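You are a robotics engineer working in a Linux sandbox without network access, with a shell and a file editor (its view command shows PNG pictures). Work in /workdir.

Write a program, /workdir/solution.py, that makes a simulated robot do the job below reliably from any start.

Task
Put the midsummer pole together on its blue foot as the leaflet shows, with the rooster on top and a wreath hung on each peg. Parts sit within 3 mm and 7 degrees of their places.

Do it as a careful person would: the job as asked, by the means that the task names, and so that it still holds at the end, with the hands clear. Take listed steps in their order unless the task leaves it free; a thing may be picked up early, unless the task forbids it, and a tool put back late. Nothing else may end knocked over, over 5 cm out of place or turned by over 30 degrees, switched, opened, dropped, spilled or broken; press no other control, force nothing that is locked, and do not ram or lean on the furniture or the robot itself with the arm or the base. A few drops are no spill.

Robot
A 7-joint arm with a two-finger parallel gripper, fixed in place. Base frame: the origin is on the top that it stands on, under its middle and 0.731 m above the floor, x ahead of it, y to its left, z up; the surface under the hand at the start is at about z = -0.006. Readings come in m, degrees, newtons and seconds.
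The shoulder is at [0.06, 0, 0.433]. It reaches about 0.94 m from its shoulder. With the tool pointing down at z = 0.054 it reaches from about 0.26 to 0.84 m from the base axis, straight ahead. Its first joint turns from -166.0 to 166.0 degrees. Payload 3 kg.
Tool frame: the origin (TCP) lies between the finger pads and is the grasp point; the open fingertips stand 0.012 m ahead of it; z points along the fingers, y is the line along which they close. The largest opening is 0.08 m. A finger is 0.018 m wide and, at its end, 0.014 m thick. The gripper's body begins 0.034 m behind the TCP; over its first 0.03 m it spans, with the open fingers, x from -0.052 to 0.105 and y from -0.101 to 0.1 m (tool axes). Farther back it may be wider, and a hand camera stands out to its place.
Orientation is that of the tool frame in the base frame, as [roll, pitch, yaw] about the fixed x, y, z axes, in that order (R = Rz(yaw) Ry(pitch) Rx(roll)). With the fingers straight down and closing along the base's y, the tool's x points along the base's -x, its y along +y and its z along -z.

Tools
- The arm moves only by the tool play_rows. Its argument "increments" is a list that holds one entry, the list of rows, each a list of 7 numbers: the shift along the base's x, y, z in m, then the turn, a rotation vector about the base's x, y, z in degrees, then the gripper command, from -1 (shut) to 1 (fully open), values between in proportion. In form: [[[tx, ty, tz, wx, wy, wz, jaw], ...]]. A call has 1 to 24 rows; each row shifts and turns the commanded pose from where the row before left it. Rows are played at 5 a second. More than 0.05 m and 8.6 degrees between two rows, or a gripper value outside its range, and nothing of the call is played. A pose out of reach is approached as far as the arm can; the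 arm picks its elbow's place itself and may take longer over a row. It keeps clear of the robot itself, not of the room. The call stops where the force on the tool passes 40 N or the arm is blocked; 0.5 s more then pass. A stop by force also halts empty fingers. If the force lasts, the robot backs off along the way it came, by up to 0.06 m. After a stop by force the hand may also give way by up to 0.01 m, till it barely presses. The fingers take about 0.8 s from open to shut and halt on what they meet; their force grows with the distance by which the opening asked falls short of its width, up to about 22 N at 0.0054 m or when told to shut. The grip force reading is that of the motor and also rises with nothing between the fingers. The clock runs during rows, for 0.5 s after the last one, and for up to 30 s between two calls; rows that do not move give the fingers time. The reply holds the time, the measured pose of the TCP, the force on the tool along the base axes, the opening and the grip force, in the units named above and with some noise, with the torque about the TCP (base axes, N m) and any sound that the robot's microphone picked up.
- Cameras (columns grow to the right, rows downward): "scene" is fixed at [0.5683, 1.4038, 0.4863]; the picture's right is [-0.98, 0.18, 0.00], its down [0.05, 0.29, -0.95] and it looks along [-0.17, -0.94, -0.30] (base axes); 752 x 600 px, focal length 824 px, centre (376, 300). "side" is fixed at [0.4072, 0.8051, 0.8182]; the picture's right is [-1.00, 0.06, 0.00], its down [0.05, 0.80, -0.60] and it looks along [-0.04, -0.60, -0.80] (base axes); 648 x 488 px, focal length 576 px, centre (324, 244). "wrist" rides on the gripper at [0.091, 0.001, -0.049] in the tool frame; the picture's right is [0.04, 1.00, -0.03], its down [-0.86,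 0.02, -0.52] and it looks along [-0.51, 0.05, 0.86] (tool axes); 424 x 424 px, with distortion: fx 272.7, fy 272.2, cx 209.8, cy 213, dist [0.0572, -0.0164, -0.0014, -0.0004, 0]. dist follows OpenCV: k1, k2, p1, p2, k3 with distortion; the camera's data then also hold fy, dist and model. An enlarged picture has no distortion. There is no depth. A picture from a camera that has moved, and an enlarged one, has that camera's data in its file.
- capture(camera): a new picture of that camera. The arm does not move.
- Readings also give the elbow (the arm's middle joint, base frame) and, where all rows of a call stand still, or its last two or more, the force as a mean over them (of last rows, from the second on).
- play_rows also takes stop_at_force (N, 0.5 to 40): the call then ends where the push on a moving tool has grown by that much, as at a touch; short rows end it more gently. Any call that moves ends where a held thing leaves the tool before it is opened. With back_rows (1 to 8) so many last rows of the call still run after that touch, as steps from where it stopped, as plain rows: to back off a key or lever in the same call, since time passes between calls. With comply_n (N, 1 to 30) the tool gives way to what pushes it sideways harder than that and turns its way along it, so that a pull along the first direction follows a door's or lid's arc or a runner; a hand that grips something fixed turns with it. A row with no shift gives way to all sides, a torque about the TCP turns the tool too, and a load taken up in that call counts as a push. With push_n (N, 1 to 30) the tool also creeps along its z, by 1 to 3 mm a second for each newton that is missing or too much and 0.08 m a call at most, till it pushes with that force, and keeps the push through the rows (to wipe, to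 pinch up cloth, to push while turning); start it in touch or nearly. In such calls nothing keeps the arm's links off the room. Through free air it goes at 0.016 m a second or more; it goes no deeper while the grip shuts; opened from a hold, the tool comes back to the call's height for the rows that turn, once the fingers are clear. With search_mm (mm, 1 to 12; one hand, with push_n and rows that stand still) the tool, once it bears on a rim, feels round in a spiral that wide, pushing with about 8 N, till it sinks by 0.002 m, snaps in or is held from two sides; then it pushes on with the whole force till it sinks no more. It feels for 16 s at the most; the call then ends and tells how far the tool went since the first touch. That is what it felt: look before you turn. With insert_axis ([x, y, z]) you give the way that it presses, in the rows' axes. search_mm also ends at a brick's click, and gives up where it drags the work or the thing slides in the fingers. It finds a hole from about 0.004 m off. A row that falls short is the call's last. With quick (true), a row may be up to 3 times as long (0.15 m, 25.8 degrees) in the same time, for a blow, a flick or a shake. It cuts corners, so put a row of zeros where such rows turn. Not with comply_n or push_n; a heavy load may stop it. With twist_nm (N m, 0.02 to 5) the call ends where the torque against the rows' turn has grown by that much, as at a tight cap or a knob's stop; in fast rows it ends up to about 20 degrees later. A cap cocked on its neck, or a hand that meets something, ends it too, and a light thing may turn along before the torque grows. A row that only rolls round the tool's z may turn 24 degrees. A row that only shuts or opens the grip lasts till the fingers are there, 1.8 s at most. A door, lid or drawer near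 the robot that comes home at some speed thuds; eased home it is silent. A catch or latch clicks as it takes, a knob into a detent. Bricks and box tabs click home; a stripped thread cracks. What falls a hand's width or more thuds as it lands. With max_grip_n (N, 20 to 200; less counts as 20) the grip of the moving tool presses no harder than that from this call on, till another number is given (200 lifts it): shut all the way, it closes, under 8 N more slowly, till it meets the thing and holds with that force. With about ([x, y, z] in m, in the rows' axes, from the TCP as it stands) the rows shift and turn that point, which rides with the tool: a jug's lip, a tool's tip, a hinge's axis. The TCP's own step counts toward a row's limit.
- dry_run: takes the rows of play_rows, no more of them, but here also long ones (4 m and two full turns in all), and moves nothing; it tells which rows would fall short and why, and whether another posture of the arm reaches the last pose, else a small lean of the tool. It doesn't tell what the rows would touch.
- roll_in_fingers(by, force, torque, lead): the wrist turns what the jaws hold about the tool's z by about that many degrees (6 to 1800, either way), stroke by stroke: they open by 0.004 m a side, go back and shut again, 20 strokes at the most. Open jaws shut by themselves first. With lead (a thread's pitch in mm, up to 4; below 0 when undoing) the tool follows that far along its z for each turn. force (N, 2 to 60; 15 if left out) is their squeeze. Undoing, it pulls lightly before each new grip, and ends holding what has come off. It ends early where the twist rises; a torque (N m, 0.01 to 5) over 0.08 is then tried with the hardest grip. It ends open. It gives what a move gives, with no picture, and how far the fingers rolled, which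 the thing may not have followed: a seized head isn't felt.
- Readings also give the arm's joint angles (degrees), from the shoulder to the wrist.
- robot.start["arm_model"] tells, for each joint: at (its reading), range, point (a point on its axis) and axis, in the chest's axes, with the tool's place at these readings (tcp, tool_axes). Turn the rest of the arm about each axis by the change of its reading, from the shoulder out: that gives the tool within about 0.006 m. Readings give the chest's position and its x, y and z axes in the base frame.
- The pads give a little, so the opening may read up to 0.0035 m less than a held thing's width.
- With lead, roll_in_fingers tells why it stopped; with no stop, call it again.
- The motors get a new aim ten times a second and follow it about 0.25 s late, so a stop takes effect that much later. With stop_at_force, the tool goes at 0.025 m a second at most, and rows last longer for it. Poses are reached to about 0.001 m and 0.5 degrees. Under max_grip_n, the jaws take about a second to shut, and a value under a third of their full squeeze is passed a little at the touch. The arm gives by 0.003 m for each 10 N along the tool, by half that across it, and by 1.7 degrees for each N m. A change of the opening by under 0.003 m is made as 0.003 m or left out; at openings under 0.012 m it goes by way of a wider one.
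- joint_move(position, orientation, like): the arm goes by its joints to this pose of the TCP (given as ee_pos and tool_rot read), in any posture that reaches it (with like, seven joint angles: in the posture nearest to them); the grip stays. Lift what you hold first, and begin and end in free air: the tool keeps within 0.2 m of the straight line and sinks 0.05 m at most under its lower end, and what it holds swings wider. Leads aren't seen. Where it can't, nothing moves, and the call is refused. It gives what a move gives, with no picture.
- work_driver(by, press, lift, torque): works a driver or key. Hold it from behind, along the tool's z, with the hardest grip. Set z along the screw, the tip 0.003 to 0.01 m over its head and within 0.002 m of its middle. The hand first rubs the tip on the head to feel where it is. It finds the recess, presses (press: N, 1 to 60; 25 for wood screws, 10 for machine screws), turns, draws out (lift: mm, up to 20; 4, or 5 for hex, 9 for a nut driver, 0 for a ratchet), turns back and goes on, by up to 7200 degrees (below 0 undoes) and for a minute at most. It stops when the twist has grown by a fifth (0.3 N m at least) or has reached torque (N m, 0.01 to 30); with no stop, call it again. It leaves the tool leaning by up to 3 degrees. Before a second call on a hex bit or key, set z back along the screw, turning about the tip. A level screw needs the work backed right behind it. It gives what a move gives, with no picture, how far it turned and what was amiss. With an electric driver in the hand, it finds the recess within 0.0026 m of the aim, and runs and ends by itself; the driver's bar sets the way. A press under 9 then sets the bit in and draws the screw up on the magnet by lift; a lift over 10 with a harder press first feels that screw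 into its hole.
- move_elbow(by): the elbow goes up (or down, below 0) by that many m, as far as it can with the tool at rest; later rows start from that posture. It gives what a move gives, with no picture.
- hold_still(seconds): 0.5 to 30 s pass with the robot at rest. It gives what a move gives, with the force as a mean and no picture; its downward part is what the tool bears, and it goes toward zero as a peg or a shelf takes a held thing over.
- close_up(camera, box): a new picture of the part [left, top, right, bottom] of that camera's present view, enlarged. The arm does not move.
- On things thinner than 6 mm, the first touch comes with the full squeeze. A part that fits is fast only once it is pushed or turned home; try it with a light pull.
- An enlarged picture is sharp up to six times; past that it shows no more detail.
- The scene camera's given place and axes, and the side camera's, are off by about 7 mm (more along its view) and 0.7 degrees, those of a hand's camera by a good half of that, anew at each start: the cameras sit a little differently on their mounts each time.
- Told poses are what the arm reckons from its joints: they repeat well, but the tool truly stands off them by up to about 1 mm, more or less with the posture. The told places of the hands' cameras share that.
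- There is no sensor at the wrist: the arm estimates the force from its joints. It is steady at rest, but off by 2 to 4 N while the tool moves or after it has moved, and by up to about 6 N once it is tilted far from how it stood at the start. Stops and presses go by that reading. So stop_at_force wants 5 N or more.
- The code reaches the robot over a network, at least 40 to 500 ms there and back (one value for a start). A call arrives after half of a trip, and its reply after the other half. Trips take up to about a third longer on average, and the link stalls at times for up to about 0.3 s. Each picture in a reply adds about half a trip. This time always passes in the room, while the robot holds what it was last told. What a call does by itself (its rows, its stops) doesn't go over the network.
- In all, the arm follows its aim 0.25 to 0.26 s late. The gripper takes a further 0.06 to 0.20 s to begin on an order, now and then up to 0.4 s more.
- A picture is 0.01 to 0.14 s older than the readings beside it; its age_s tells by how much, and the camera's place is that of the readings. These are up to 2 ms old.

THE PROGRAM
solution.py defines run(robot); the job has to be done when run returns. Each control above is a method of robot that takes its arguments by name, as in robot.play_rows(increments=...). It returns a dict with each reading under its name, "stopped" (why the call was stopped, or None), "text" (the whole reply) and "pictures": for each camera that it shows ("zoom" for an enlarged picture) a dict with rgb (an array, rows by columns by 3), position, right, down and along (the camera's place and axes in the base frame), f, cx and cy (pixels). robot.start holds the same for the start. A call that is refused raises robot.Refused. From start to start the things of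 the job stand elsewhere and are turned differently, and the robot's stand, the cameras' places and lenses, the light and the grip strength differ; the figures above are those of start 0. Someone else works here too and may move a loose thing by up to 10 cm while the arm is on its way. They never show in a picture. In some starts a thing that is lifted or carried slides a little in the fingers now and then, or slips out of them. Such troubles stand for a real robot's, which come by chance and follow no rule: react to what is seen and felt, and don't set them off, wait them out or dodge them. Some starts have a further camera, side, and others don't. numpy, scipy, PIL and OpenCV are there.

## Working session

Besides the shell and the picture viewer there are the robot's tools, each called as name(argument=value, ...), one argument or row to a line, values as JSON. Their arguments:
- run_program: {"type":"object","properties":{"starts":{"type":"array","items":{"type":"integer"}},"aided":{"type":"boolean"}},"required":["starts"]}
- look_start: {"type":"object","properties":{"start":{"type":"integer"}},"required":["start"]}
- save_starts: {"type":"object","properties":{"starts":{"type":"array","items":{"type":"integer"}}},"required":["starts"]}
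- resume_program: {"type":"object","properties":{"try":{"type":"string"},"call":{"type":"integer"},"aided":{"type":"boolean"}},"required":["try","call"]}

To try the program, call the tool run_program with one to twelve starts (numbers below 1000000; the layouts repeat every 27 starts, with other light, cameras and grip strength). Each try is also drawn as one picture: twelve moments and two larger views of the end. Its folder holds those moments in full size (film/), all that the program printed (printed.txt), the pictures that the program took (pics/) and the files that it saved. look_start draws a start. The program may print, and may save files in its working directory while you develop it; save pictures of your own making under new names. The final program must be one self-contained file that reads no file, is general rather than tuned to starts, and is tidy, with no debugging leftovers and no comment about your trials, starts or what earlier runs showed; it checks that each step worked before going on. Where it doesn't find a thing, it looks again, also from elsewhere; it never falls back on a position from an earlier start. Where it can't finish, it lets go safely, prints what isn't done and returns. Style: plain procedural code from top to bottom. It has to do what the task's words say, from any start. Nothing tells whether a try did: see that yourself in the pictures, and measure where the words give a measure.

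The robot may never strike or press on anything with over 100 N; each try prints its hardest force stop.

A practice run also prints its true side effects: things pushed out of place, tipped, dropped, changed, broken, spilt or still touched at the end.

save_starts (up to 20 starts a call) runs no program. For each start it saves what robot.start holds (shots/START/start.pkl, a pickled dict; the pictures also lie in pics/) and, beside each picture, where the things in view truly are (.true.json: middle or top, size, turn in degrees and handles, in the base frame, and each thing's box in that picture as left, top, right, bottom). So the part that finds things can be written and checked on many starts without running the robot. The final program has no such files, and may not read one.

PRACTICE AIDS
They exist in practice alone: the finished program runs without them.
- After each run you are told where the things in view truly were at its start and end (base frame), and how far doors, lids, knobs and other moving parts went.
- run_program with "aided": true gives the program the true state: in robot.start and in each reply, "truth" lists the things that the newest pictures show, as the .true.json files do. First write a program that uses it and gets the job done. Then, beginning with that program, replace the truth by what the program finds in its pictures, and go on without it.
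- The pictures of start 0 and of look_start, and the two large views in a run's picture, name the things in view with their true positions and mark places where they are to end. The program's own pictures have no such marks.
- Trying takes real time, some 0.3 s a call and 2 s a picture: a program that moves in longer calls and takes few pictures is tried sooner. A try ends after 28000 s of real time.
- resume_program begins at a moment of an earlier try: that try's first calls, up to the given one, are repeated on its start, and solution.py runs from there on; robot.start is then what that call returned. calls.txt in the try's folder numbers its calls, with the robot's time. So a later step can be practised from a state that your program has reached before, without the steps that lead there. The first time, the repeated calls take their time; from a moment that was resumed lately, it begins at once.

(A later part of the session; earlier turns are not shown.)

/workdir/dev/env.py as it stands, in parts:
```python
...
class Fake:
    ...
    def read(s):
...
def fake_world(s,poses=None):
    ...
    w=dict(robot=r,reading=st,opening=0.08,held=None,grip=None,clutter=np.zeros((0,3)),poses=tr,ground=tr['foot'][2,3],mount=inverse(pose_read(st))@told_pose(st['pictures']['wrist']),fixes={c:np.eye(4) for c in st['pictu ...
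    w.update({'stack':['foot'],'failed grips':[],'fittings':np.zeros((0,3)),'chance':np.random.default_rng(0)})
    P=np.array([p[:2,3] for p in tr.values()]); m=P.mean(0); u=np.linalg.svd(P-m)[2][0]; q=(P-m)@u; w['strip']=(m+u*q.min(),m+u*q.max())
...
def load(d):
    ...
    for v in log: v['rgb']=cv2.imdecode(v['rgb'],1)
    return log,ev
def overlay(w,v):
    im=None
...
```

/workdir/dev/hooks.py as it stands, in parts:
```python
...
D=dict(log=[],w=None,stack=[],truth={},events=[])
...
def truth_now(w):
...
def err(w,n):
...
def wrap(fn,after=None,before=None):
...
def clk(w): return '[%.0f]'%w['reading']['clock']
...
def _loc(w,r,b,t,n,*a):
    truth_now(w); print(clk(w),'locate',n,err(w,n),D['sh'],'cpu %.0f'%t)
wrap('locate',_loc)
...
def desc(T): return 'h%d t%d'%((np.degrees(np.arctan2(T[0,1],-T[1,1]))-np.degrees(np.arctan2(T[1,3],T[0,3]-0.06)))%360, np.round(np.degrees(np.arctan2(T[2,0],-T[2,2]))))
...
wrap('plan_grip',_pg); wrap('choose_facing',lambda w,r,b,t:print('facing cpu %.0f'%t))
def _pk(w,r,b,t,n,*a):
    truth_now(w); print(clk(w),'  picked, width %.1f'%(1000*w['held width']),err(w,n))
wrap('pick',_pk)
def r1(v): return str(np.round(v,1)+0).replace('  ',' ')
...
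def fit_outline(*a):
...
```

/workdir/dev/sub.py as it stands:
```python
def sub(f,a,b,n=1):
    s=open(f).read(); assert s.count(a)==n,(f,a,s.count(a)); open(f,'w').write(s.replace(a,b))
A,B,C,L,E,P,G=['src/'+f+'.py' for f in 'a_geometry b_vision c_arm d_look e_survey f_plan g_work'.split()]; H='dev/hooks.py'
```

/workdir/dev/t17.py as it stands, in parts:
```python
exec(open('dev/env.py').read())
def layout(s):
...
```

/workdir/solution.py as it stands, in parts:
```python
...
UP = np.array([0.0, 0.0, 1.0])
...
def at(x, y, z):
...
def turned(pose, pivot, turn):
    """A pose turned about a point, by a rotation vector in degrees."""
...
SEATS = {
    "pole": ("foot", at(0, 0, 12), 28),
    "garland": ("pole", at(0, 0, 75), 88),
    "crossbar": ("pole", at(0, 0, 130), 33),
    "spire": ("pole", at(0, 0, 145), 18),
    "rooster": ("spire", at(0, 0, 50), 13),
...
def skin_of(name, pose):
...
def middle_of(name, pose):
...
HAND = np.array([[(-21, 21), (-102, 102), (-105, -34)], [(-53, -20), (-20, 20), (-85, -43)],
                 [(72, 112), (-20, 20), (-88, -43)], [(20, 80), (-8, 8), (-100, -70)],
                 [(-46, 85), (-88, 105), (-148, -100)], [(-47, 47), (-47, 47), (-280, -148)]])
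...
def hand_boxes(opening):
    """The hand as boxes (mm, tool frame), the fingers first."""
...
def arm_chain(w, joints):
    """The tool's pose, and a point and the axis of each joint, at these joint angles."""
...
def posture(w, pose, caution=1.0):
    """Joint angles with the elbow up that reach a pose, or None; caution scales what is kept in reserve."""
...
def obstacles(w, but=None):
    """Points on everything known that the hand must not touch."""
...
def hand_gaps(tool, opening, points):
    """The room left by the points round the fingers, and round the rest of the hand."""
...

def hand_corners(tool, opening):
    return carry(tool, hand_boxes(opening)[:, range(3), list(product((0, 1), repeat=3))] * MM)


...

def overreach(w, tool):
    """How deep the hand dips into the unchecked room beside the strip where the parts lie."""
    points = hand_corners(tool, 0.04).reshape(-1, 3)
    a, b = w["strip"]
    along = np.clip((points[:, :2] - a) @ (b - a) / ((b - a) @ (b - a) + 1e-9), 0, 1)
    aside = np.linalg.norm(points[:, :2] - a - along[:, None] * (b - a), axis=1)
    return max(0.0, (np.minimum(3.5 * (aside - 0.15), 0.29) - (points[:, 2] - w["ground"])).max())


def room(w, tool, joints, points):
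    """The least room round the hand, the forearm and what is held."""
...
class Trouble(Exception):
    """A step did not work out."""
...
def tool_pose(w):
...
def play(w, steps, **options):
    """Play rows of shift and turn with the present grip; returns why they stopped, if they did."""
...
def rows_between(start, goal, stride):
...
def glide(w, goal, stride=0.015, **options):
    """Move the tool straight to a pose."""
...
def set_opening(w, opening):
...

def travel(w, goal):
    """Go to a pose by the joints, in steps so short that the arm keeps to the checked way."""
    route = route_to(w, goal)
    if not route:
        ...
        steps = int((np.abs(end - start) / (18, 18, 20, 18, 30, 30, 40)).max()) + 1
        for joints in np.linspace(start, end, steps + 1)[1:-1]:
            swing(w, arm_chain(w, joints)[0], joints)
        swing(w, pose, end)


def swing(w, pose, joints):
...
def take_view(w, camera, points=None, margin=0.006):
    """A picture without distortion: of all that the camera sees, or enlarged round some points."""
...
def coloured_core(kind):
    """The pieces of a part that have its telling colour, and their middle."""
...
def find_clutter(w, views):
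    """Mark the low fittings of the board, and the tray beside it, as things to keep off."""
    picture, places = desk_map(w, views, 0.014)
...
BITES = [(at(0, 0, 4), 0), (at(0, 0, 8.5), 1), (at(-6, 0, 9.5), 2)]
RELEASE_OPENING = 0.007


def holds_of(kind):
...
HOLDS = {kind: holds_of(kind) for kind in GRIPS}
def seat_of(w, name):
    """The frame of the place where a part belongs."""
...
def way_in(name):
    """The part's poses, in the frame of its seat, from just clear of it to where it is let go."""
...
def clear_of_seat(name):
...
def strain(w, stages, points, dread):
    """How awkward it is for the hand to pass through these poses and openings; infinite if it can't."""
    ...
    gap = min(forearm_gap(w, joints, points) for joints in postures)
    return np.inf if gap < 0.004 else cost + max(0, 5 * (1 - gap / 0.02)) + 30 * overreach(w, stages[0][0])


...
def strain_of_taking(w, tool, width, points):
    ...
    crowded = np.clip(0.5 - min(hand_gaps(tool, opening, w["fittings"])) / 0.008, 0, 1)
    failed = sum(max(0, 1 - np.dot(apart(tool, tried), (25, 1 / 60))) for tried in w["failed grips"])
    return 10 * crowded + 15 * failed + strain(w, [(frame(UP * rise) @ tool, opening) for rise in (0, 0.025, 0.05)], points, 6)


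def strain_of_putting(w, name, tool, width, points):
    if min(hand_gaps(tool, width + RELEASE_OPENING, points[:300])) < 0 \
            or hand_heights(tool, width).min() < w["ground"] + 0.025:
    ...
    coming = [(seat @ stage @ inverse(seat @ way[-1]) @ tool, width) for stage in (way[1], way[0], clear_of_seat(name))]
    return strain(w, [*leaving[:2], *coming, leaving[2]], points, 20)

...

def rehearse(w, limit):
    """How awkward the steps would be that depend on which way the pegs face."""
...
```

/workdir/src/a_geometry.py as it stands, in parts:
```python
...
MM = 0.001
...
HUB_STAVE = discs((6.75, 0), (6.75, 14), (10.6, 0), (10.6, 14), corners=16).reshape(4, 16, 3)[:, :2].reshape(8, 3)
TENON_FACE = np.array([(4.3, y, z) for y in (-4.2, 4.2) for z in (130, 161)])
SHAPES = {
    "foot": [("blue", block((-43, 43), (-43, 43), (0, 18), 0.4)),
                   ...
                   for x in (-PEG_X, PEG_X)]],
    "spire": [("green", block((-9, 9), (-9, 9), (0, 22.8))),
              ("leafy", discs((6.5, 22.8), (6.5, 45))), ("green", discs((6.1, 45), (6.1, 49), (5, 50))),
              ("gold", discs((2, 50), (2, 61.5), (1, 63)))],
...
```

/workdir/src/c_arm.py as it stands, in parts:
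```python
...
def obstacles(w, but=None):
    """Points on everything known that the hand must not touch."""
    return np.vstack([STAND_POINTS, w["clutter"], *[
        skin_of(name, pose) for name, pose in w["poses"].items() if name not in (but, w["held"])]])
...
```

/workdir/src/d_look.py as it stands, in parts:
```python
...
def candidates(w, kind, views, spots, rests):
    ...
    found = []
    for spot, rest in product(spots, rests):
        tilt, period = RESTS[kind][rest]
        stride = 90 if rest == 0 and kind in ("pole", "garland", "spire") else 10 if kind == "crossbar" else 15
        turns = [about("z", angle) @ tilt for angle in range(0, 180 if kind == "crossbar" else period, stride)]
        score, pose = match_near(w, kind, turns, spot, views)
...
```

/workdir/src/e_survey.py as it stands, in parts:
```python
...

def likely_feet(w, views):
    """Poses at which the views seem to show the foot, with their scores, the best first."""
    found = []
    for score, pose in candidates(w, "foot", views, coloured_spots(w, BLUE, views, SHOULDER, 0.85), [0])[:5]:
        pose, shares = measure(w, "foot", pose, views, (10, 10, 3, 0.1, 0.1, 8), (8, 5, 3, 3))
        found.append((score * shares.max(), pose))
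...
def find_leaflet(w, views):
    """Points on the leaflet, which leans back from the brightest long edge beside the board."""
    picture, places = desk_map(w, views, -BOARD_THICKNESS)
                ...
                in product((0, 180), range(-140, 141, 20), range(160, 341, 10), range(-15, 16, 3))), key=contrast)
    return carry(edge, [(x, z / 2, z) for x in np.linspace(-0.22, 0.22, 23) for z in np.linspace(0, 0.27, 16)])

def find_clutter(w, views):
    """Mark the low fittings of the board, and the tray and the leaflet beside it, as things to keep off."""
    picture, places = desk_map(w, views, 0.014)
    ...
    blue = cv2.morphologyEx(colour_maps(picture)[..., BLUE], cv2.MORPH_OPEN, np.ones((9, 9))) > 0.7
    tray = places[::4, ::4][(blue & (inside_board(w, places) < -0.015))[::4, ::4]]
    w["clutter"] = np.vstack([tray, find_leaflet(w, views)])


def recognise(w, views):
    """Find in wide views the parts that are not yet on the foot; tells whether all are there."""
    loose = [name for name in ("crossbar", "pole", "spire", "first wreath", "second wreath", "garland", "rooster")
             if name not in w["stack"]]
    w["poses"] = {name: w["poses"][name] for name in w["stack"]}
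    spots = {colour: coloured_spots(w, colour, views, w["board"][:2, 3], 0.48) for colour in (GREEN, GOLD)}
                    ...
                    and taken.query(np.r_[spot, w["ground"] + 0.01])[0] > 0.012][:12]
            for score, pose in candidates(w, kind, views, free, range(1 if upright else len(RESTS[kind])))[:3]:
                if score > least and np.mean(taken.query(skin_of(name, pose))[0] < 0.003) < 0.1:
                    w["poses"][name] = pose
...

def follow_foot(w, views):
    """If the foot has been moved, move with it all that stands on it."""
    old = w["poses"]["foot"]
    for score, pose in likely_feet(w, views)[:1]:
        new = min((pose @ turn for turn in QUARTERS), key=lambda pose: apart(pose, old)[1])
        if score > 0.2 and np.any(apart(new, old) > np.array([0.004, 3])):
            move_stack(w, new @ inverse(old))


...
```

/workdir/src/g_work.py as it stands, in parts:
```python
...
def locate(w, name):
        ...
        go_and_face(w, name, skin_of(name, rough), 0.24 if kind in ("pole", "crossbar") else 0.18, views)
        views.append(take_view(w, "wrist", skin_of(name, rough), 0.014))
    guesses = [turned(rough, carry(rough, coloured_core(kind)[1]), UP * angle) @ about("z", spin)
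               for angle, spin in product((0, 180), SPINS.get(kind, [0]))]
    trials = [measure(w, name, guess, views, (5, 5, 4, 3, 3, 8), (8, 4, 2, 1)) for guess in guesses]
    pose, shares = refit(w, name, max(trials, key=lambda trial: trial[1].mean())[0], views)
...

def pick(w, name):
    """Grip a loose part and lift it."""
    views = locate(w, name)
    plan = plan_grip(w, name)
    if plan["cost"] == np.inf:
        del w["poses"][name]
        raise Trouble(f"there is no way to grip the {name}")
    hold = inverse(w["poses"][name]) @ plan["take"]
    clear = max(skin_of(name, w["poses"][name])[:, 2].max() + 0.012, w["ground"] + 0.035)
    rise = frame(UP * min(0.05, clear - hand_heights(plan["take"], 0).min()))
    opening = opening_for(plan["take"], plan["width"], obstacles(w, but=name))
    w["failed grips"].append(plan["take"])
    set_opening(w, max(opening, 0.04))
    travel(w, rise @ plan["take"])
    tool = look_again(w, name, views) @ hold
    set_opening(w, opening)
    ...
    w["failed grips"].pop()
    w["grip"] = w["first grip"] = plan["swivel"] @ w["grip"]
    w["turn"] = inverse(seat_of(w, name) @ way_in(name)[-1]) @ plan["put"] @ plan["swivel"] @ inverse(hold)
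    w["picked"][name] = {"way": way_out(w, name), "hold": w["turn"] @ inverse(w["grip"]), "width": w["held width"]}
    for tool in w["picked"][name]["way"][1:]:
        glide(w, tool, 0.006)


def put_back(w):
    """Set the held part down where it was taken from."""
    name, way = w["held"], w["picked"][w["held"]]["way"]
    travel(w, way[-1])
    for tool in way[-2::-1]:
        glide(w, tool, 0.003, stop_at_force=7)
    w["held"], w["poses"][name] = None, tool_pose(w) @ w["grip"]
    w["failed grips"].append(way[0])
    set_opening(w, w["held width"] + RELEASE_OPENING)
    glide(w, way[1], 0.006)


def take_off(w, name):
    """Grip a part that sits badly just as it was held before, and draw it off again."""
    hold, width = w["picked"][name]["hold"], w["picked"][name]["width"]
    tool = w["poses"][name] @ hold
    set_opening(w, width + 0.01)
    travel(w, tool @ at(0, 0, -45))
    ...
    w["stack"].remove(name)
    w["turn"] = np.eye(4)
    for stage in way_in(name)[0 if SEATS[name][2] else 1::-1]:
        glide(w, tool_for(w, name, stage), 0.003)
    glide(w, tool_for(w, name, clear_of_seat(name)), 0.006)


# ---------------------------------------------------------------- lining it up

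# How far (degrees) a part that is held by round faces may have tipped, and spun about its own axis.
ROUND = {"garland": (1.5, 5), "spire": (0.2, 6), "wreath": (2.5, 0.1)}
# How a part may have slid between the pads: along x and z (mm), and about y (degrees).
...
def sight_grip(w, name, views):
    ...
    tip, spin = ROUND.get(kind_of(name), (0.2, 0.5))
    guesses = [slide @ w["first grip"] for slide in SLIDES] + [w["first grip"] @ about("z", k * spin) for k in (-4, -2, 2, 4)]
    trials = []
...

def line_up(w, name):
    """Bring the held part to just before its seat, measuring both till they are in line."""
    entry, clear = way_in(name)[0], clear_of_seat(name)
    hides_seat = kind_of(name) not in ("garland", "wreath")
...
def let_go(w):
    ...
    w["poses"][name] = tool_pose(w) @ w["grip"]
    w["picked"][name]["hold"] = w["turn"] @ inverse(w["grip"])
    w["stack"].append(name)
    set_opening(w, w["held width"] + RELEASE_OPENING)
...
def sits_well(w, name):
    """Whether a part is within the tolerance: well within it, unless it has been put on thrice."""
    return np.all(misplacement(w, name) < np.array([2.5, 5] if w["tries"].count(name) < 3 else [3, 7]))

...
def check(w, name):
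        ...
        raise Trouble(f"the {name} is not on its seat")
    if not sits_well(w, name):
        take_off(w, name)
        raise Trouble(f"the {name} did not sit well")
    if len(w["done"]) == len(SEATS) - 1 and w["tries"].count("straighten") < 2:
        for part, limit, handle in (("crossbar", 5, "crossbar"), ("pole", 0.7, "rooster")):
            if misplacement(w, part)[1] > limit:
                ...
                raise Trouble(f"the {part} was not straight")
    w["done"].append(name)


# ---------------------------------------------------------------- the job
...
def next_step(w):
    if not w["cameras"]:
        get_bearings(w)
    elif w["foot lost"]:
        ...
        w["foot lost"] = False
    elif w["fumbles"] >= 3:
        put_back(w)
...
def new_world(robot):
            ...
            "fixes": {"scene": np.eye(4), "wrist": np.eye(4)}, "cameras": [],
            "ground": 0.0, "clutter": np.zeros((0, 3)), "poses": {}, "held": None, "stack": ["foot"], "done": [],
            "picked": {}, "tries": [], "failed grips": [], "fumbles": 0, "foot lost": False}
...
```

View /workdir/v/a.jpg

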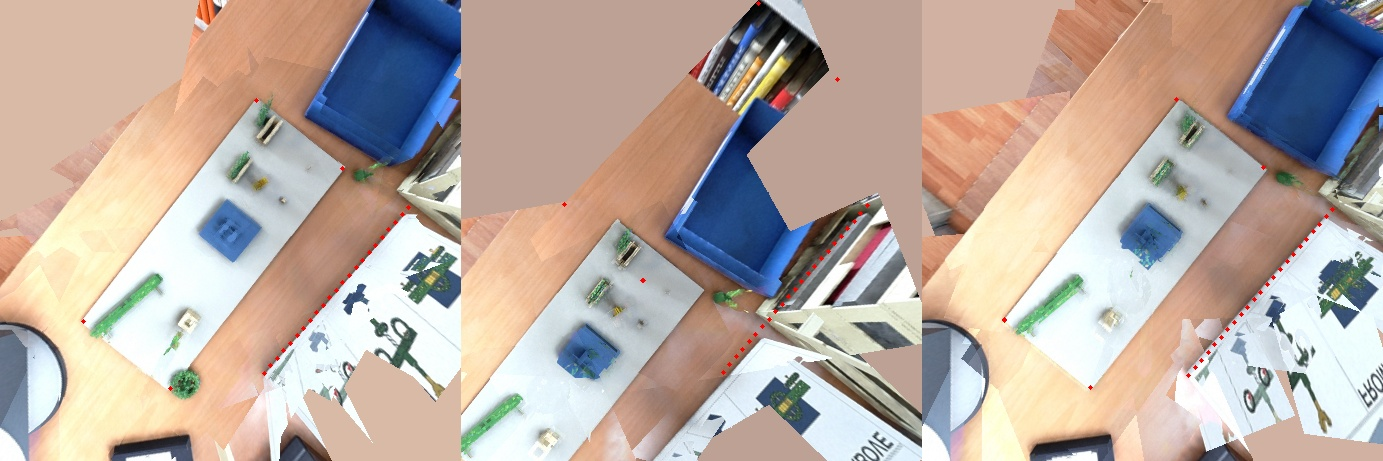

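```bash
cd /workdir && grep -n "recognise\|Trying\|locate" runs/021_start21/out.txt | head -9 | cut -c1-200; python3 - <<'EOF'
exec(open('dev/sub.py').read())
# survey
sub(E,'''def likely_feet(w, views):
    """Poses at which the views seem to show the foot, with their scores, the best first."""
    found = []
    for score, pose in candidates(w, "foot", views, coloured_spots(w, BLUE, views, SHOULDER, 0.85), [0])[:5]:
''','''def likely_feet(w, views, centre=SHOULDER, radius=0.85):
    """Poses at which the views seem to show the foot, with their scores, the best first."""
    found = []
    for score, pose in candidates(w, "foot", views, coloured_spots(w, BLUE, views, centre, radius), [0])[:5]:
''')
sub(E,'''    for score, pose in likely_feet(w, views)[:1]:
        new = min((pose @ turn for turn in QUARTERS), key=lambda pose: apart(pose, old)[1])
        if score > 0.2 and np.any(apart(new, old) > np.array([0.004, 3])):
''','''    for score, pose in likely_feet(w, views, old[:2, 3], 0.18)[:1]:
        new = min(pose @ QUARTERS, key=lambda pose: apart(pose, old)[1])
        if score > 0.15 and np.any(apart(new, old) > np.array([0.004, 3])):
''')
sub(E,'''        follow_foot(w, views)
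        find_board(w, views)
        if recognise(w, views):
            break
    find_clutter(w, views)
''','''        follow_foot(w, views)
        if not w["picked"]:
            find_board(w, views)
            find_leaflet(w, views)
        if recognise(w, views):
            break
    find_clutter(w, views)
''')
sub(E,'''    """Points on the leaflet, which leans back from the brightest long edge beside the board."""''','''    """Mark the leaflet, which leans back from the brightest long edge beside the board."""''')
sub(E,'''    return carry(edge, [(x, z / 2, z) for x in np.linspace(-0.22, 0.22, 23) for z in np.linspace(0, 0.27, 16)])''',
'''    w["leaflet"] = carry(edge, [(x, z / 2, z) for x in np.linspace(-0.23, 0.23, 24) for z in np.linspace(0, 0.27, 16)])''')
sub(E,'''and the tray and the leaflet beside it''','''and the tray beside it''')
sub(E,'''    tray = places[::4, ::4][(blue & (inside_board(w, places) < -0.015))[::4, ::4]]
    w["clutter"] = np.vstack([tray, find_leaflet(w, views)])
''','''    w["tray"] = places[::4, ::4][(blue & (inside_board(w, places) < -0.015))[::4, ::4]]
''')
sub(C,'''[STAND_POINTS, w["clutter"], *[''','''[STAND_POINTS, w["leaflet"], w["tray"], w["touched"], *[''')
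sub(G,'''            "ground": 0.0, "clutter": np.zeros((0, 3)), "poses": {},''','''            "leaflet": np.zeros((0, 3)), "tray": np.zeros((0, 3)), "touched": np.zeros((0, 3)),
            "ground": 0.0, "poses": {},''')
sub('dev/env.py',"w.update({'stack'","w.update({'leaflet':np.zeros((0,3)),'tray':np.zeros((0,3)),'touched':np.zeros((0,3)),'stack'")
sub('dev/env.py',"    return log,ev\n","    for e in ev:\n        for k in ('leaflet','touched'): e[1].setdefault(k,np.zeros((0,3)))\n        e[1].setdefault('tray',e[1].get('clutter'))\n    return log,ev\n")
EOF
cat > dev/t13.py <<'EOF'
exec(open('dev/env.py').read())
for d in ['021_start21','019_start8','020_start17','021_start24','021_start23','019_start10']:
    log,ev=load(d)
    for fn,w,a,tr in [e for e in ev if e[0]=='recognise'][1:4]:
        views=[log[i] for i in a[0]]; move_stack(w,min(tr['foot']@QUARTERS,key=lambda p:apart(p,w['poses']['foot'])[1])@inverse(w['poses']['foot']))
        print(d,len(views),w['stack'][-1],[(round(s,2),((p-tr['foot'])[:3,3]*1000).round()) for s,p in likely_feet(w,views,tr['foot'][:2,3],0.18)][:3])
EOF
python3 - < dev/t13.py
```

```text
1:[57] recognise True cpu 3 foo[0.4 0.4 0.5] cro[-1.2  1.9 -0. ] pol[ 0.5  1.1 -0. ] spi[-2.4 -0.4  6. ] fir[-1.4  0.1  1.5] sec[-1.9  0.1  1.5] gar[1.5 0.1 2.5] roo[-0.7 -1.7  0.5]
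3:[92] locate pole [0.1 0.6 0.5] [-0.   0.  -0.4] [0.68 0.82] cpu 1
12:[159] locate garland [0.1 0.  1.3] [ -6.1   6.7 -10. ] [0.66 0.72] cpu 3
29:[315] locate crossbar [ 0.2 -0.3  0.8] [0.  0.  0.5] [0.67 0.82] cpu 1
32:Trying again: the crossbar slipped out of the fingers.
33:[366] recognise False cpu 1 foo[ 203.2 -240.8    1.1] pol[ 201.9 -240.9    0.6] gar[ 201.1 -240.6    0.9] spi[-4.8  1.   6.4] fir[-1.3  1.   1.9] sec[0.2 0.5 1.9] roo[-0.1 -0.3  0.9]
34:[409] recognise True cpu 2 foo[-0.7  0.9  1.5] pol[-1.9  0.8  1. ] gar[-2.8  1.   1.3] cro[-1.2 -0.9  0.4] spi[-2.7  0.1  6.4] fir[-0.7  0.6  1.9] sec[-1.7  0.6  1.9] roo[-1.   0.3  0.9]
36:[457] locate crossbar [ 0.4 -0.6  0.8] [ 0.   0.  -0.2] [0.7  0.82] cpu 1
45:[536] locate spire [-0.  -0.   0.5] [-0.1 -0.  -0.1] [0.83 0.82] cpu 1
021_start21 6 garland [(np.float64(0.41), array([1., 0., 3.]))]
021_start21 13 garland [(np.float64(0.48), array([-1.,  1.,  1.]))]
021_start21 6 crossbar [(np.float64(0.58), array([0., 1., 1.]))]
019_start8 6 pole [(np.float64(0.57), array([-1., -0.,  1.]))]
020_start17 6 crossbar [(np.float64(0.53), array([-0.,  0.,  3.]))]
020_start17 6 crossbar [(np.float64(0.54), array([-0.,  0.,  3.]))]
020_start17 6 crossbar [(np.float64(0.51), array([-1., -0.,  3.]))]
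021_start24 6 pole [(np.float64(0.43), array([-0., -0.,  0.]))]
021_start23 6 foot [(np.float64(0.62), array([0., 0., 0.]))]
```

```bash
cd /workdir && python3 - <<'EOF'
exec(open('dev/sub.py').read())
sub(E,'if score > 0.15 and np.any(apart(new','if score > 0.2 and np.any(apart(new')
sub(E,'        if not w["picked"]:\n','        if not w["cameras"]:\n')
sub(E,'''    loose = [name for name in ("crossbar", "pole", "spire", "first wreath", "second wreath", "garland", "rooster")
             if name not in w["stack"]]
''','''    order = ("crossbar", "pole", "spire", "first wreath", "second wreath", "garland", "rooster")
    loose = sorted([name for name in order if name not in w["stack"]], key=lambda name: has_fallen(w, name))
''')
sub(E,'''            for score, pose in candidates(w, kind, views, free, range(1 if upright else len(RESTS[kind])))[:3]:
''','''            rests = RESTS[kind][:1 if upright and not has_fallen(w, name) else None]
            for score, pose in candidates(w, kind, views, free, rests)[:3]:
''')
sub(E,'''def recognise(w, views):''','''def has_fallen(w, name):
    """Whether a loose part, or its twin, has been in the hand before."""
    return any(kind_of(other) == kind_of(name) and other not in w["stack"] for other in w["picked"])


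def recognise(w, views):''')
sub(E,'radius), [0])[:5]','radius), RESTS["foot"])[:5]')
sub(L,'''    for spot, rest in product(spots, rests):
        tilt, period = RESTS[kind][rest]
        stride = 90 if rest == 0 and kind in ("pole", "garland", "spire") else 10 if kind == "crossbar" else 15
''','''    for spot, (tilt, period) in product(spots, rests):
        stride = 90 if period == 90 and kind != "foot" else 10 if kind == "crossbar" else 15
''')
# spire
sub(A,'''TENON_FACE = np.array([(4.3, y, z) for y in (-4.2, 4.2) for z in (130, 161)])
''','''TENON_FACE = list(product([4.3], (-4.2, 4.2), (130, 161)))
SPIRE_FACE = list(product([9.05], (-8.8, 8.8), (0.1, 22.7)))
''')
sub(A,'''    "spire": [("green", block((-9, 9), (-9, 9), (0, 22.8))),
''','''    "spire": [("green", block((-9, 9), (-9, 9), (0, 22.8))), *[("plain", face) for face in around(SPIRE_FACE, 4)],
''')
sub(G,'"spire": (0.2, 6)','"spire": (0.2, 2)')
sub(G,'''[w["first grip"] @ about("z", k * spin) for k in (-4, -2, 2, 4)]''','''[w["first grip"] @ about("z", k * spin) for k in (-4, -2, 2, 4)]''')
EOF
cat > dev/t13.py <<'EOF'
exec(open('dev/env.py').read())
full=SOLIDS['spire']; less=[p for p in full if p['paint']!='plain']
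for d in sorted(glob.glob('runs/02*')):
    log,ev=load(d[5:]); out=[]
    for S,spin in ((less,6),(full,6),(full,2)):
        SOLIDS['spire']=S; ROUND['spire']=(0.2,spin); o=[]
        for fn,w,a,tr in [e for e in ev if e[0]=='sight_grip' and e[2][0]=='spire'][:2]:
            w=dict(w); g=w['first grip']
            entries = [{**with_others(w, log[i], 'spire'), "eye": eye(w, log[i]) @ log[i]["tool"]} for i in a[1]]
            x,sh=fit_outline(entries, lambda x, entry: entry["eye"] @ frame(x[:3] * MM, x[3:6]) @ g @ about("z", x[6]),(1.5, 0.3, 1.5, .2, 2, .2, spin), (5, 3, 2, 1, 1))
            o.append('%.1f(%.2f)'%(x[6],sh[-1]))
        out.append(' '.join(o))
    L=open(d+'/out.txt').read().split('locate spire')[1].split('\n')
    print(d[9:],' | '.join(out),[l.split()[-1] for l in L[:4] if 'picked' in l])
EOF
python3 - < dev/t13.py
```

```text
start15 -1.4(0.76) -2.1(0.69) | -0.5(0.74) -1.4(0.65) | -0.5(0.74) -1.2(0.65) ['1.6]']
start16 -1.0(0.58) 0.3(0.73) | 1.0(0.59) 1.6(0.72) | 0.9(0.59) 1.5(0.73) ['-1.3]']
start17  |  |  []
start18 -1.3(0.57) -1.3(0.59) | -1.9(0.60) -0.7(0.62) | -0.7(0.60) -0.6(0.62) ['1.5]']
start19 -0.9(0.66) -1.3(0.74) | -0.9(0.64) -1.6(0.70) | 0.1(0.63) -1.5(0.70) ['1.5]']
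start20 -1.6(0.79) -5.3(0.72) | -2.2(0.72) -3.8(0.63) | -2.1(0.72) -3.5(0.63) ['1.1]']
start17 -1.0(0.78) -0.7(0.79) | -0.2(0.73) 0.0(0.74) | -0.2(0.73) 0.0(0.74) [']']
start19 -1.4(0.73) -2.1(0.73) | -0.7(0.68) -1.6(0.72) | -0.7(0.68) -1.5(0.72) ['1.5]']
start21  |  |  []
start22 -0.6(0.74) -0.9(0.71) | -0.3(0.75) -0.3(0.74) | -0.3(0.75) -0.3(0.74) ['0.7]']
start23 -2.0(0.67) -1.8(0.73) | -0.5(0.72) -0.6(0.69) | -0.5(0.72) -0.5(0.69) ['0.2]']
start24 1.4(0.73) 4.7(0.74) | -0.6(0.75) -0.9(0.74) | -0.6(0.75) -0.9(0.74) ['1.7]']
start25 -0.5(0.77) 1.2(0.72) | -0.2(0.80) 0.2(0.80) | -0.2(0.80) 0.2(0.81) ['0.7]']
start26 3.5(0.69) 4.5(0.58) | 2.4(0.68) 2.8(0.64) | 2.3(0.68) 2.7(0.64) ['-1.1]']
```

```bash
cd /workdir && python3 - <<'EOF'
exec(open('dev/sub.py').read())
# wary travel
sub(C,'''def overreach(w, tool):
    """How deep the hand dips into the unchecked room beside the strip where the parts lie."""
    points = hand_corners(tool, 0.04).reshape(-1, 3)
    a, b = w["strip"]
    along = np.clip((points[:, :2] - a) @ (b - a) / ((b - a) @ (b - a) + 1e-9), 0, 1)
    aside = np.linalg.norm(points[:, :2] - a - along[:, None] * (b - a), axis=1)
    return max(0.0, (np.minimum(3.5 * (aside - 0.15), 0.29) - (points[:, 2] - w["ground"])).max())
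''','''def off_strip(w, points):
    """How far points lie beside the middle of the strip where the parts are."""
    a, b = w["strip"]
    along = np.clip((points[:, :2] - a) @ (b - a) / ((b - a) @ (b - a) + 1e-9), 0, 1)
    return np.linalg.norm(points[:, :2] - a - along[:, None] * (b - a), axis=1)


def overreach(w, tool):
    """How deep the hand dips into the unchecked room beside that strip."""
    points = hand_corners(tool)
    return max(0.0, (np.minimum(3.5 * (off_strip(w, points) - 0.15), 0.29) - (points[:, 2] - w["ground"])).max())
''')
sub(C,'''def hand_corners(tool, opening):
    return carry(tool, hand_boxes(opening)[:, range(3), list(product((0, 1), repeat=3))] * MM)
''','''def hand_corners(tool):
    return carry(tool, HAND[:, range(3), list(product((0, 1), repeat=3))].reshape(-1, 3) * MM)
''')
sub(C,'''def travel(w, goal):
    """Go to a pose by the joints, in steps so short that the arm keeps to the checked way."""
''','''def travel(w, goal, wary=False):
    """Go to a pose by the joints, in steps so short that the arm keeps to the checked way."""
''')
sub(C,'''        for joints in np.linspace(start, end, steps + 1)[1:-1]:
            swing(w, arm_chain(w, joints)[0], joints)
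        swing(w, pose, end)

''','''        stops = [(arm_chain(w, joints)[0], joints) for joints in np.linspace(start, end, steps + 1)[1:-1]]
        for tool, joints in stops + [(pose, end)]:
            if wary and overreach(w, tool) > 0.02:
                feel_way(w, tool)
            swing(w, tool, joints)


def feel_way(w, goal):
    """Go slowly into unchecked room; at a touch, back off and mark the hand's outer side as taken."""
    start = tool_pose(w)
    if play(w, np.repeat(rows_between(start, goal, 0.01), 2, axis=0) / 2, stop_at_force=9):
        corners = hand_corners(tool_pose(w))
        aside = off_strip(w, corners)
        w["touched"] = np.vstack([w["touched"], *[corners[aside > aside.max() - 0.03] + UP * rise
                                                  for rise in np.arange(-0.1, 0.05, 0.02)]])
        glide(w, start)
        raise Trouble("the hand touched something beside the board")

''')
# plan
sub(P,'''RELEASE_OPENING = 0.007

''','''

def released(width):
    """The opening at which a part of that width is let go."""
    return width + (0.014 if width > 0.04 else 0.007)

''')
sub(P,'width + RELEASE_OPENING','released(width)',2)
sub(G,'w["held width"] + RELEASE_OPENING','released(w["held width"])',3)
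sub(P,'''    return np.inf if gap < 0.004 else cost + max(0, 5 * (1 - gap / 0.02)) + 30 * overreach(w, stages[0][0])
''','''    failed = sum(max(0, 1 - np.dot(apart(stages[0][0], tried), (25, 1 / 60))) for tried in w["failed grips"])
    return np.inf if gap < 0.004 else cost + max(0, 5 * (1 - gap / 0.02)) + 15 * failed
''')
sub(P,'''    failed = sum(max(0, 1 - np.dot(apart(tool, tried), (25, 1 / 60))) for tried in w["failed grips"])
    return 10 * crowded + 15 * failed + strain(w, [(frame(UP * rise) @ tool, opening) for rise in (0, 0.025, 0.05)], points, 6)
''','''    stages = [(frame(UP * rise) @ tool, opening) for rise in (0, 0.025, 0.05)]
    return 10 * crowded + 50 * overreach(w, tool) + strain(w, stages, points, 6)
''')
sub(P,'''    return strain(w, [*leaving[:2], *coming, leaving[2]], points, 20)''','''    return 30 * overreach(w, tool) + strain(w, [*leaving[:2], *coming, leaving[2]], points, 20)''')
sub(P,'''def rehearse(w, limit):''','''def plan_shift(w, name):
    """A grip with which a part can be set down on a free spot, turned so that it can be put on from there."""
    pose, points = w["poses"][name], obstacles(w, but=name)
    floor, taken = skin_of(name, pose)[:, 2].min(), cKDTree(np.vstack([points, w["fittings"]])[:, :2])
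    spots = carry(w["board"], np.array(list(product(range(-240, 241, 20), range(-60, 61, 20), [0]))) * MM)
    space = np.minimum(3 * taken.query(spots[:, :2])[0], np.linalg.norm(spots - w["poses"]["foot"][:3, 3], axis=1))
    spot = spots[np.minimum(space, 0.32 - np.abs(np.linalg.norm(spots[:, :2] - SHOULDER, axis=1) - 0.48)).argmax()]
    options = sorted([(reluctance + lean, (tool, width)) for hold, _, width, reluctance in HOLDS[kind_of(name)]
                      for lean, tool in ways_to_take(w, name, hold, width, floor)], key=lambda entry: entry[0])
    best = {"cost": np.inf}
    for angle in range(0, 360, 45):
        shift = frame(spot, UP * angle) @ frame(-np.r_[middle_of(name, pose)[:2], floor])
        later = plan_grip({**w, "poses": {**w["poses"], name: shift @ pose}}, name, min(best["cost"], 60))["cost"]
        cost, grip = cheapest(options, lambda grip: strain_of_taking(w, *grip, points)
                              + strain_of_taking(w, shift @ grip[0], grip[1], points), min(best["cost"], 100) - later)
        if cost + later < best["cost"]:
            best = {"cost": cost + later, "take": grip[0], "width": grip[1], "shift": shift}
    return best


def rehearse(w, limit):''')
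# work
sub(G,'''        views.append(take_view(w, "wrist", skin_of(name, rough), 0.014))
    guesses = [turned(rough, carry(rough, coloured_core(kind)[1]), UP * angle) @ about("z", spin)
               for angle, spin in product((0, 180), SPINS.get(kind, [0]))]
''','''        views.append(take_view(w, "wrist", skin_of(name, rough), 0.035 if has_fallen(w, name) else 0.014))
    core, rests = coloured_core(kind)[1], RESTS[kind] if has_fallen(w, name) else []
    likely = [rough] + [pose for _, pose in candidates(w, kind, views, [carry(rough, core)[:2]], rests)]
    guesses = [turned(pose, carry(pose, core), UP * angle) @ about("z", spin)
               for pose, angle, spin in product(likely, (0, 180), SPINS.get(kind, [0]))]
''')
sub(G,'''    plan = plan_grip(w, name)
    if plan["cost"] == np.inf:
        del w["poses"][name]
        raise Trouble(f"there is no way to grip the {name}")
    hold = inverse(w["poses"][name]) @ plan["take"]
''','''    hold = inverse(w["poses"][name]) @ plan["take"]
''')
sub(G,'''def pick(w, name):
    """Grip a loose part and lift it."""
    views = locate(w, name)
''','''def grasp(w, name, plan, views):
    """Bring the fingers round a loose part, looking at it again on the way, and shut them."""
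''')
sub(G,'''    travel(w, rise @ plan["take"])
''','''    travel(w, rise @ plan["take"], wary=inside_board(w, middle_of(name, w["poses"][name])) < 0.02)
''')
sub(G,'''    w["grip"] = w["first grip"] = plan["swivel"] @ w["grip"]
    w["turn"] = inverse(seat_of(w, name) @ way_in(name)[-1]) @ plan["put"] @ plan["swivel"] @ inverse(hold)
    w["picked"][name] = {"way": way_out(w, name), "hold": w["turn"] @ inverse(w["grip"]), "width": w["held width"]}
    for tool in w["picked"][name]["way"][1:]:
        glide(w, tool, 0.006)


def put_back(w):
    """Set the held part down where it was taken from."""
    name, way = w["held"], w["picked"][w["held"]]["way"]
    travel(w, way[-1])
    for tool in way[-2::-1]:
        glide(w, tool, 0.003, stop_at_force=7)
    w["held"], w["poses"][name] = None, tool_pose(w) @ w["grip"]
    w["failed grips"].append(way[0])
    set_opening(w, released(w["held width"]))
    glide(w, way[1], 0.006)
''','''

def lift(w, name):
    w["picked"][name] = way_out(w, name)
    for tool in w["picked"][name][1:]:
        glide(w, tool, 0.006)


def set_down(w, way):
    """Set the held part down by a way out, gone backward."""
    name = w["held"]
    travel(w, way[-1])
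    for tool in way[-2::-1]:
        glide(w, tool, 0.003, stop_at_force=7)
    w["held"], w["poses"][name] = None, tool_pose(w) @ w["grip"]
    set_opening(w, released(w["held width"]))
    glide(w, way[1], 0.006)


def pick(w, name):
    """Grip a loose part so that it can be put on, and lift it; one that lies too awkwardly is moved first."""
    views = locate(w, name)
    plan = plan_grip(w, name, 45)
    if plan["cost"] == np.inf:
        plan = plan_shift(w, name)
    if plan["cost"] == np.inf:
        del w["poses"][name]
        raise Trouble(f"there is no way to grip the {name}")
    grip, w["turn"] = inverse(plan["take"]) @ w["poses"][name], None
    grasp(w, name, plan, views)
    if "shift" in plan:
        lift(w, name)
        set_down(w, [frame(UP * rise) @ plan["shift"] @ w["picked"][name][0] for rise in (0, 0.05)])
        raise Trouble(f"the {name} had to be laid handier")
    w["grip"] = w["first grip"] = plan["swivel"] @ w["grip"]
    w["turn"] = inverse(seat_of(w, name) @ way_in(name)[-1]) @ plan["put"] @ plan["swivel"] @ grip
    lift(w, name)


def put_back(w):
    """Set the held part down where it was taken from, to take it another way next time."""
    way = w["picked"][w["held"]]
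    w["failed grips"].append(way[0] if w["turn"] is None else tool_for(w, w["held"], way_in(w["held"])[-1]))
    set_down(w, way)
''')
sub(G,'''    """Grip a part that sits badly just as it was held before, and draw it off again."""
    hold, width = w["picked"][name]["hold"], w["picked"][name]["width"]
    tool = w["poses"][name] @ hold
''','''    """Grip a part that sits badly and draw it off again."""
    hold, width = plan_regrip(w, name)
    tool = w["poses"][name] @ hold
''')
sub(G,'''    w["turn"] = np.eye(4)
    for stage in way_in(name)[0 if SEATS[name][2] else 1::-1]:
        glide(w, tool_for(w, name, stage), 0.003)
    glide(w, tool_for(w, name, clear_of_seat(name)), 0.006)
''','''    w["turn"] = np.eye(4)
    if kind_of(name) == "wreath":
        glide(w, tool_for(w, name, way_in(name)[1]), 0.003)
        sight(w, name)
        settle(w, tool_for(w, name, way_in(name)[1]))
    glide(w, tool_for(w, name, clear_of_seat(name)), 0.003)
''')
sub(G,'''    w["picked"][name]["hold"] = w["turn"] @ inverse(w["grip"])
''','')
sub(P,'''def plan_shift(w, name):''','''def plan_regrip(w, name):
    """The handiest hold, and its width, on a part that is on its seat."""
    seat, pose = seat_of(w, name) @ way_in(name)[-1], w["poses"][name]
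    points = nearest_first(obstacles(w, but=name), seat)
    options = sorted([(reluctance + lean, (inverse(seat) @ tool, width)) for _, hold, width, reluctance in HOLDS[kind_of(name)]
                      for lean, tool in ways_to_put(w, name, hold)], key=lambda entry: entry[0])

    def full_cost(grip):
        stages = [(pose @ grip[0] @ at(0, 0, -back), grip[1] + 0.01) for back in (0, 20, 45)]
        return strain_of_putting(w, name, seat @ grip[0], grip[1], points) + strain(w, stages, points, 6)

    cost, grip = cheapest(options, full_cost, np.inf)
    if cost == np.inf:
        raise Trouble(f"there is no way to grip the {name} again")
    return grip


def plan_shift(w, name):''')
sub(G,'''    plan = plan_grip(w, name)
    if plan["cost"] < np.inf:
        spare = np.clip(hand_gaps(plan["put"], plan["width"], obstacles(w, but=name))[0], 0.008, 0.024)
        set_opening(w, plan["width"] + spare)
        travel(w, plan["put"] @ at(0, 0, -45))
        if not glide(w, plan["put"], 0.004, stop_at_force=7):
            set_opening(w, 0)
            set_opening(w, plan["width"] + spare)
        glide(w, plan["put"] @ at(0, 0, -45), 0.006)
''','''    hold, width = plan_regrip(w, name)
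    tool = w["poses"][name] @ hold
    opening = width + np.clip(hand_gaps(tool, width, obstacles(w, but=name))[0], 0.01, 0.024)
    set_opening(w, opening)
    travel(w, tool @ at(0, 0, -45))
    if not glide(w, tool, 0.004, stop_at_force=7):
        set_opening(w, 0)
        set_opening(w, opening)
    glide(w, tool @ at(0, 0, -45), 0.006)
''')
sub(G,'''    if not sits_well(w, name):
        take_off(w, name)''','''    if not sits_well(w, name):
        w["tries"].append(name)
        take_off(w, name)''')
sub(G,'''        line_up(w, name)
        w["tries"].append(name)
''','''        line_up(w, name)
''')
sub(G,'''well within it, unless it has been put on thrice."""
    return np.all(misplacement(w, name) < np.array([2.5, 5] if w["tries"].count(name) < 3 else [3, 7]))''','''well within it, unless it has been put on anew twice."""
    return np.all(misplacement(w, name) < np.array([2.5, 5] if w["tries"].count(name) < 2 else [3, 7]))''')
sub(G,'(("crossbar", 5, "crossbar")','(("crossbar", 3.5, "crossbar")')
sub(G,'''    w["done"].append(name)
''','''    w["done"].append(name)
    w["failed grips"] = []
''')
sub(G,'''    elif w["fumbles"] >= 3:''','''    elif w["held"] and (w["fumbles"] >= 3 or w["turn"] is None):''')
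sub(H,'''def _pk(w,r,b,t,n,*a):
    truth_now(w); print(clk(w),'  picked, width %.1f'%(1000*w['held width']),err(w,n))
''','''wrap('plan_shift',lambda w,r,b,t,n:print(clk(w),'  shift %.1f'%r['cost'],desc(r['take']) if 'take' in r else '','cpu %.0f'%t))
wrap('plan_regrip',lambda w,r,b,t,n:print(clk(w),'  regrip',desc(w['poses'][n]@r[0]),r[0][:3,3]*1000,'cpu %.0f'%t))
DROP=[]
def _pk(w,r,b,t,n,*a):
    truth_now(w); print(clk(w),'  picked, width %.1f'%(1000*w['held width']),err(w,n))
    if n in DROP:
        DROP.remove(n); rng=np.random.default_rng(int(w['reading']['clock']*1000))
        to=w['poses']['foot'][:3,3]-tool_pose(w)[:3,3]; to[2]=0
        for _ in range(10):
            T=frame(to*rng.uniform(0,0.3)+np.r_[rng.normal(0,0.015,2),rng.uniform(0,0.06)])@tool_pose(w)@frame(turn=rng.normal(0,12,3))
            if posture(w,T) is not None and room(w,T,posture(w,T),obstacles(w))>0.01: travel(w,T); break
        print('DROP',n); w['held']=None; set_opening(w,w['held width']+0.025); w['held']=n; set_opening(w,0); print('did not fall')
''')
sub(H,"print(clk(w),'locate',n,err(w,n),D['sh'],'cpu %.0f'%t)","print(clk(w),'locate',n,err(w,n),D['sh'],'up %.2f low %.1f'%(w['poses'][n][2,2],1000*(skin_of(n,w['poses'][n])[:,2].min()-w['ground'])),'cpu %.0f'%t)")
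EOF
grep -n "hand_corners\|RELEASE\|clutter\"\]" src/*.py; sed -n '/^def grasp/,/^def lift/p' src/g_work.py; cat src/*.py dev/hooks.py > solution.py; echo "DROP=['pole','spire','rooster','first wreath']" >> solution.py; python3 -m pyflakes solution.py 2>/dev/null | head
```

```text
src/c_arm.py:81:def hand_corners(tool):
src/c_arm.py:109:    points = hand_corners(tool)
src/c_arm.py:246:        corners = hand_corners(tool_pose(w))
def grasp(w, name, plan, views):
    """Bring the fingers round a loose part, looking at it again on the way, and shut them."""
    hold = inverse(w["poses"][name]) @ plan["take"]
    clear = max(skin_of(name, w["poses"][name])[:, 2].max() + 0.012, w["ground"] + 0.035)
    rise = frame(UP * min(0.05, clear - hand_heights(plan["take"], 0).min()))
    opening = opening_for(plan["take"], plan["width"], obstacles(w, but=name))
    w["failed grips"].append(plan["take"])
    set_opening(w, max(opening, 0.04))
    travel(w, rise @ plan["take"], wary=inside_board(w, middle_of(name, w["poses"][name])) < 0.02)
    tool = look_again(w, name, views) @ hold
    set_opening(w, opening)
    glide(w, rise @ tool)
    try:
        if not glide(w, tool, 0.004, stop_at_force=7):
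            settle(w, look_again(w, name, views) @ hold)
        elif apart(tool_pose(w), tool)[0] > 2.5 * MM:
            raise Trouble(f"the hand met something on its way to the {name}")
        close_on(w, name, hold, plan["width"])
    except Trouble:
        set_opening(w, opening)
        glide(w, rise @ tool, 0.006)
        raise
    w["failed grips"].pop()


def lift(w, name):
```

```bash
cd /workdir && cat > dev/drops.py <<'EOF'
_run2=run
def run(robot):
    rng=np.random.default_rng(int(abs(np.sum(robot.start['ee_pos']))*1e4)+SEED)
    DROP.extend(rng.choice(PARTS,COUNT,replace=False).tolist()); print('drops:',DROP)
    _run2(robot)
EOF
cat src/*.py dev/hooks.py dev/drops.py > solution.py; echo "SEED=0;COUNT=3;PARTS=list(SEATS)[:6]" >> solution.py
```

```text
(no output)
```

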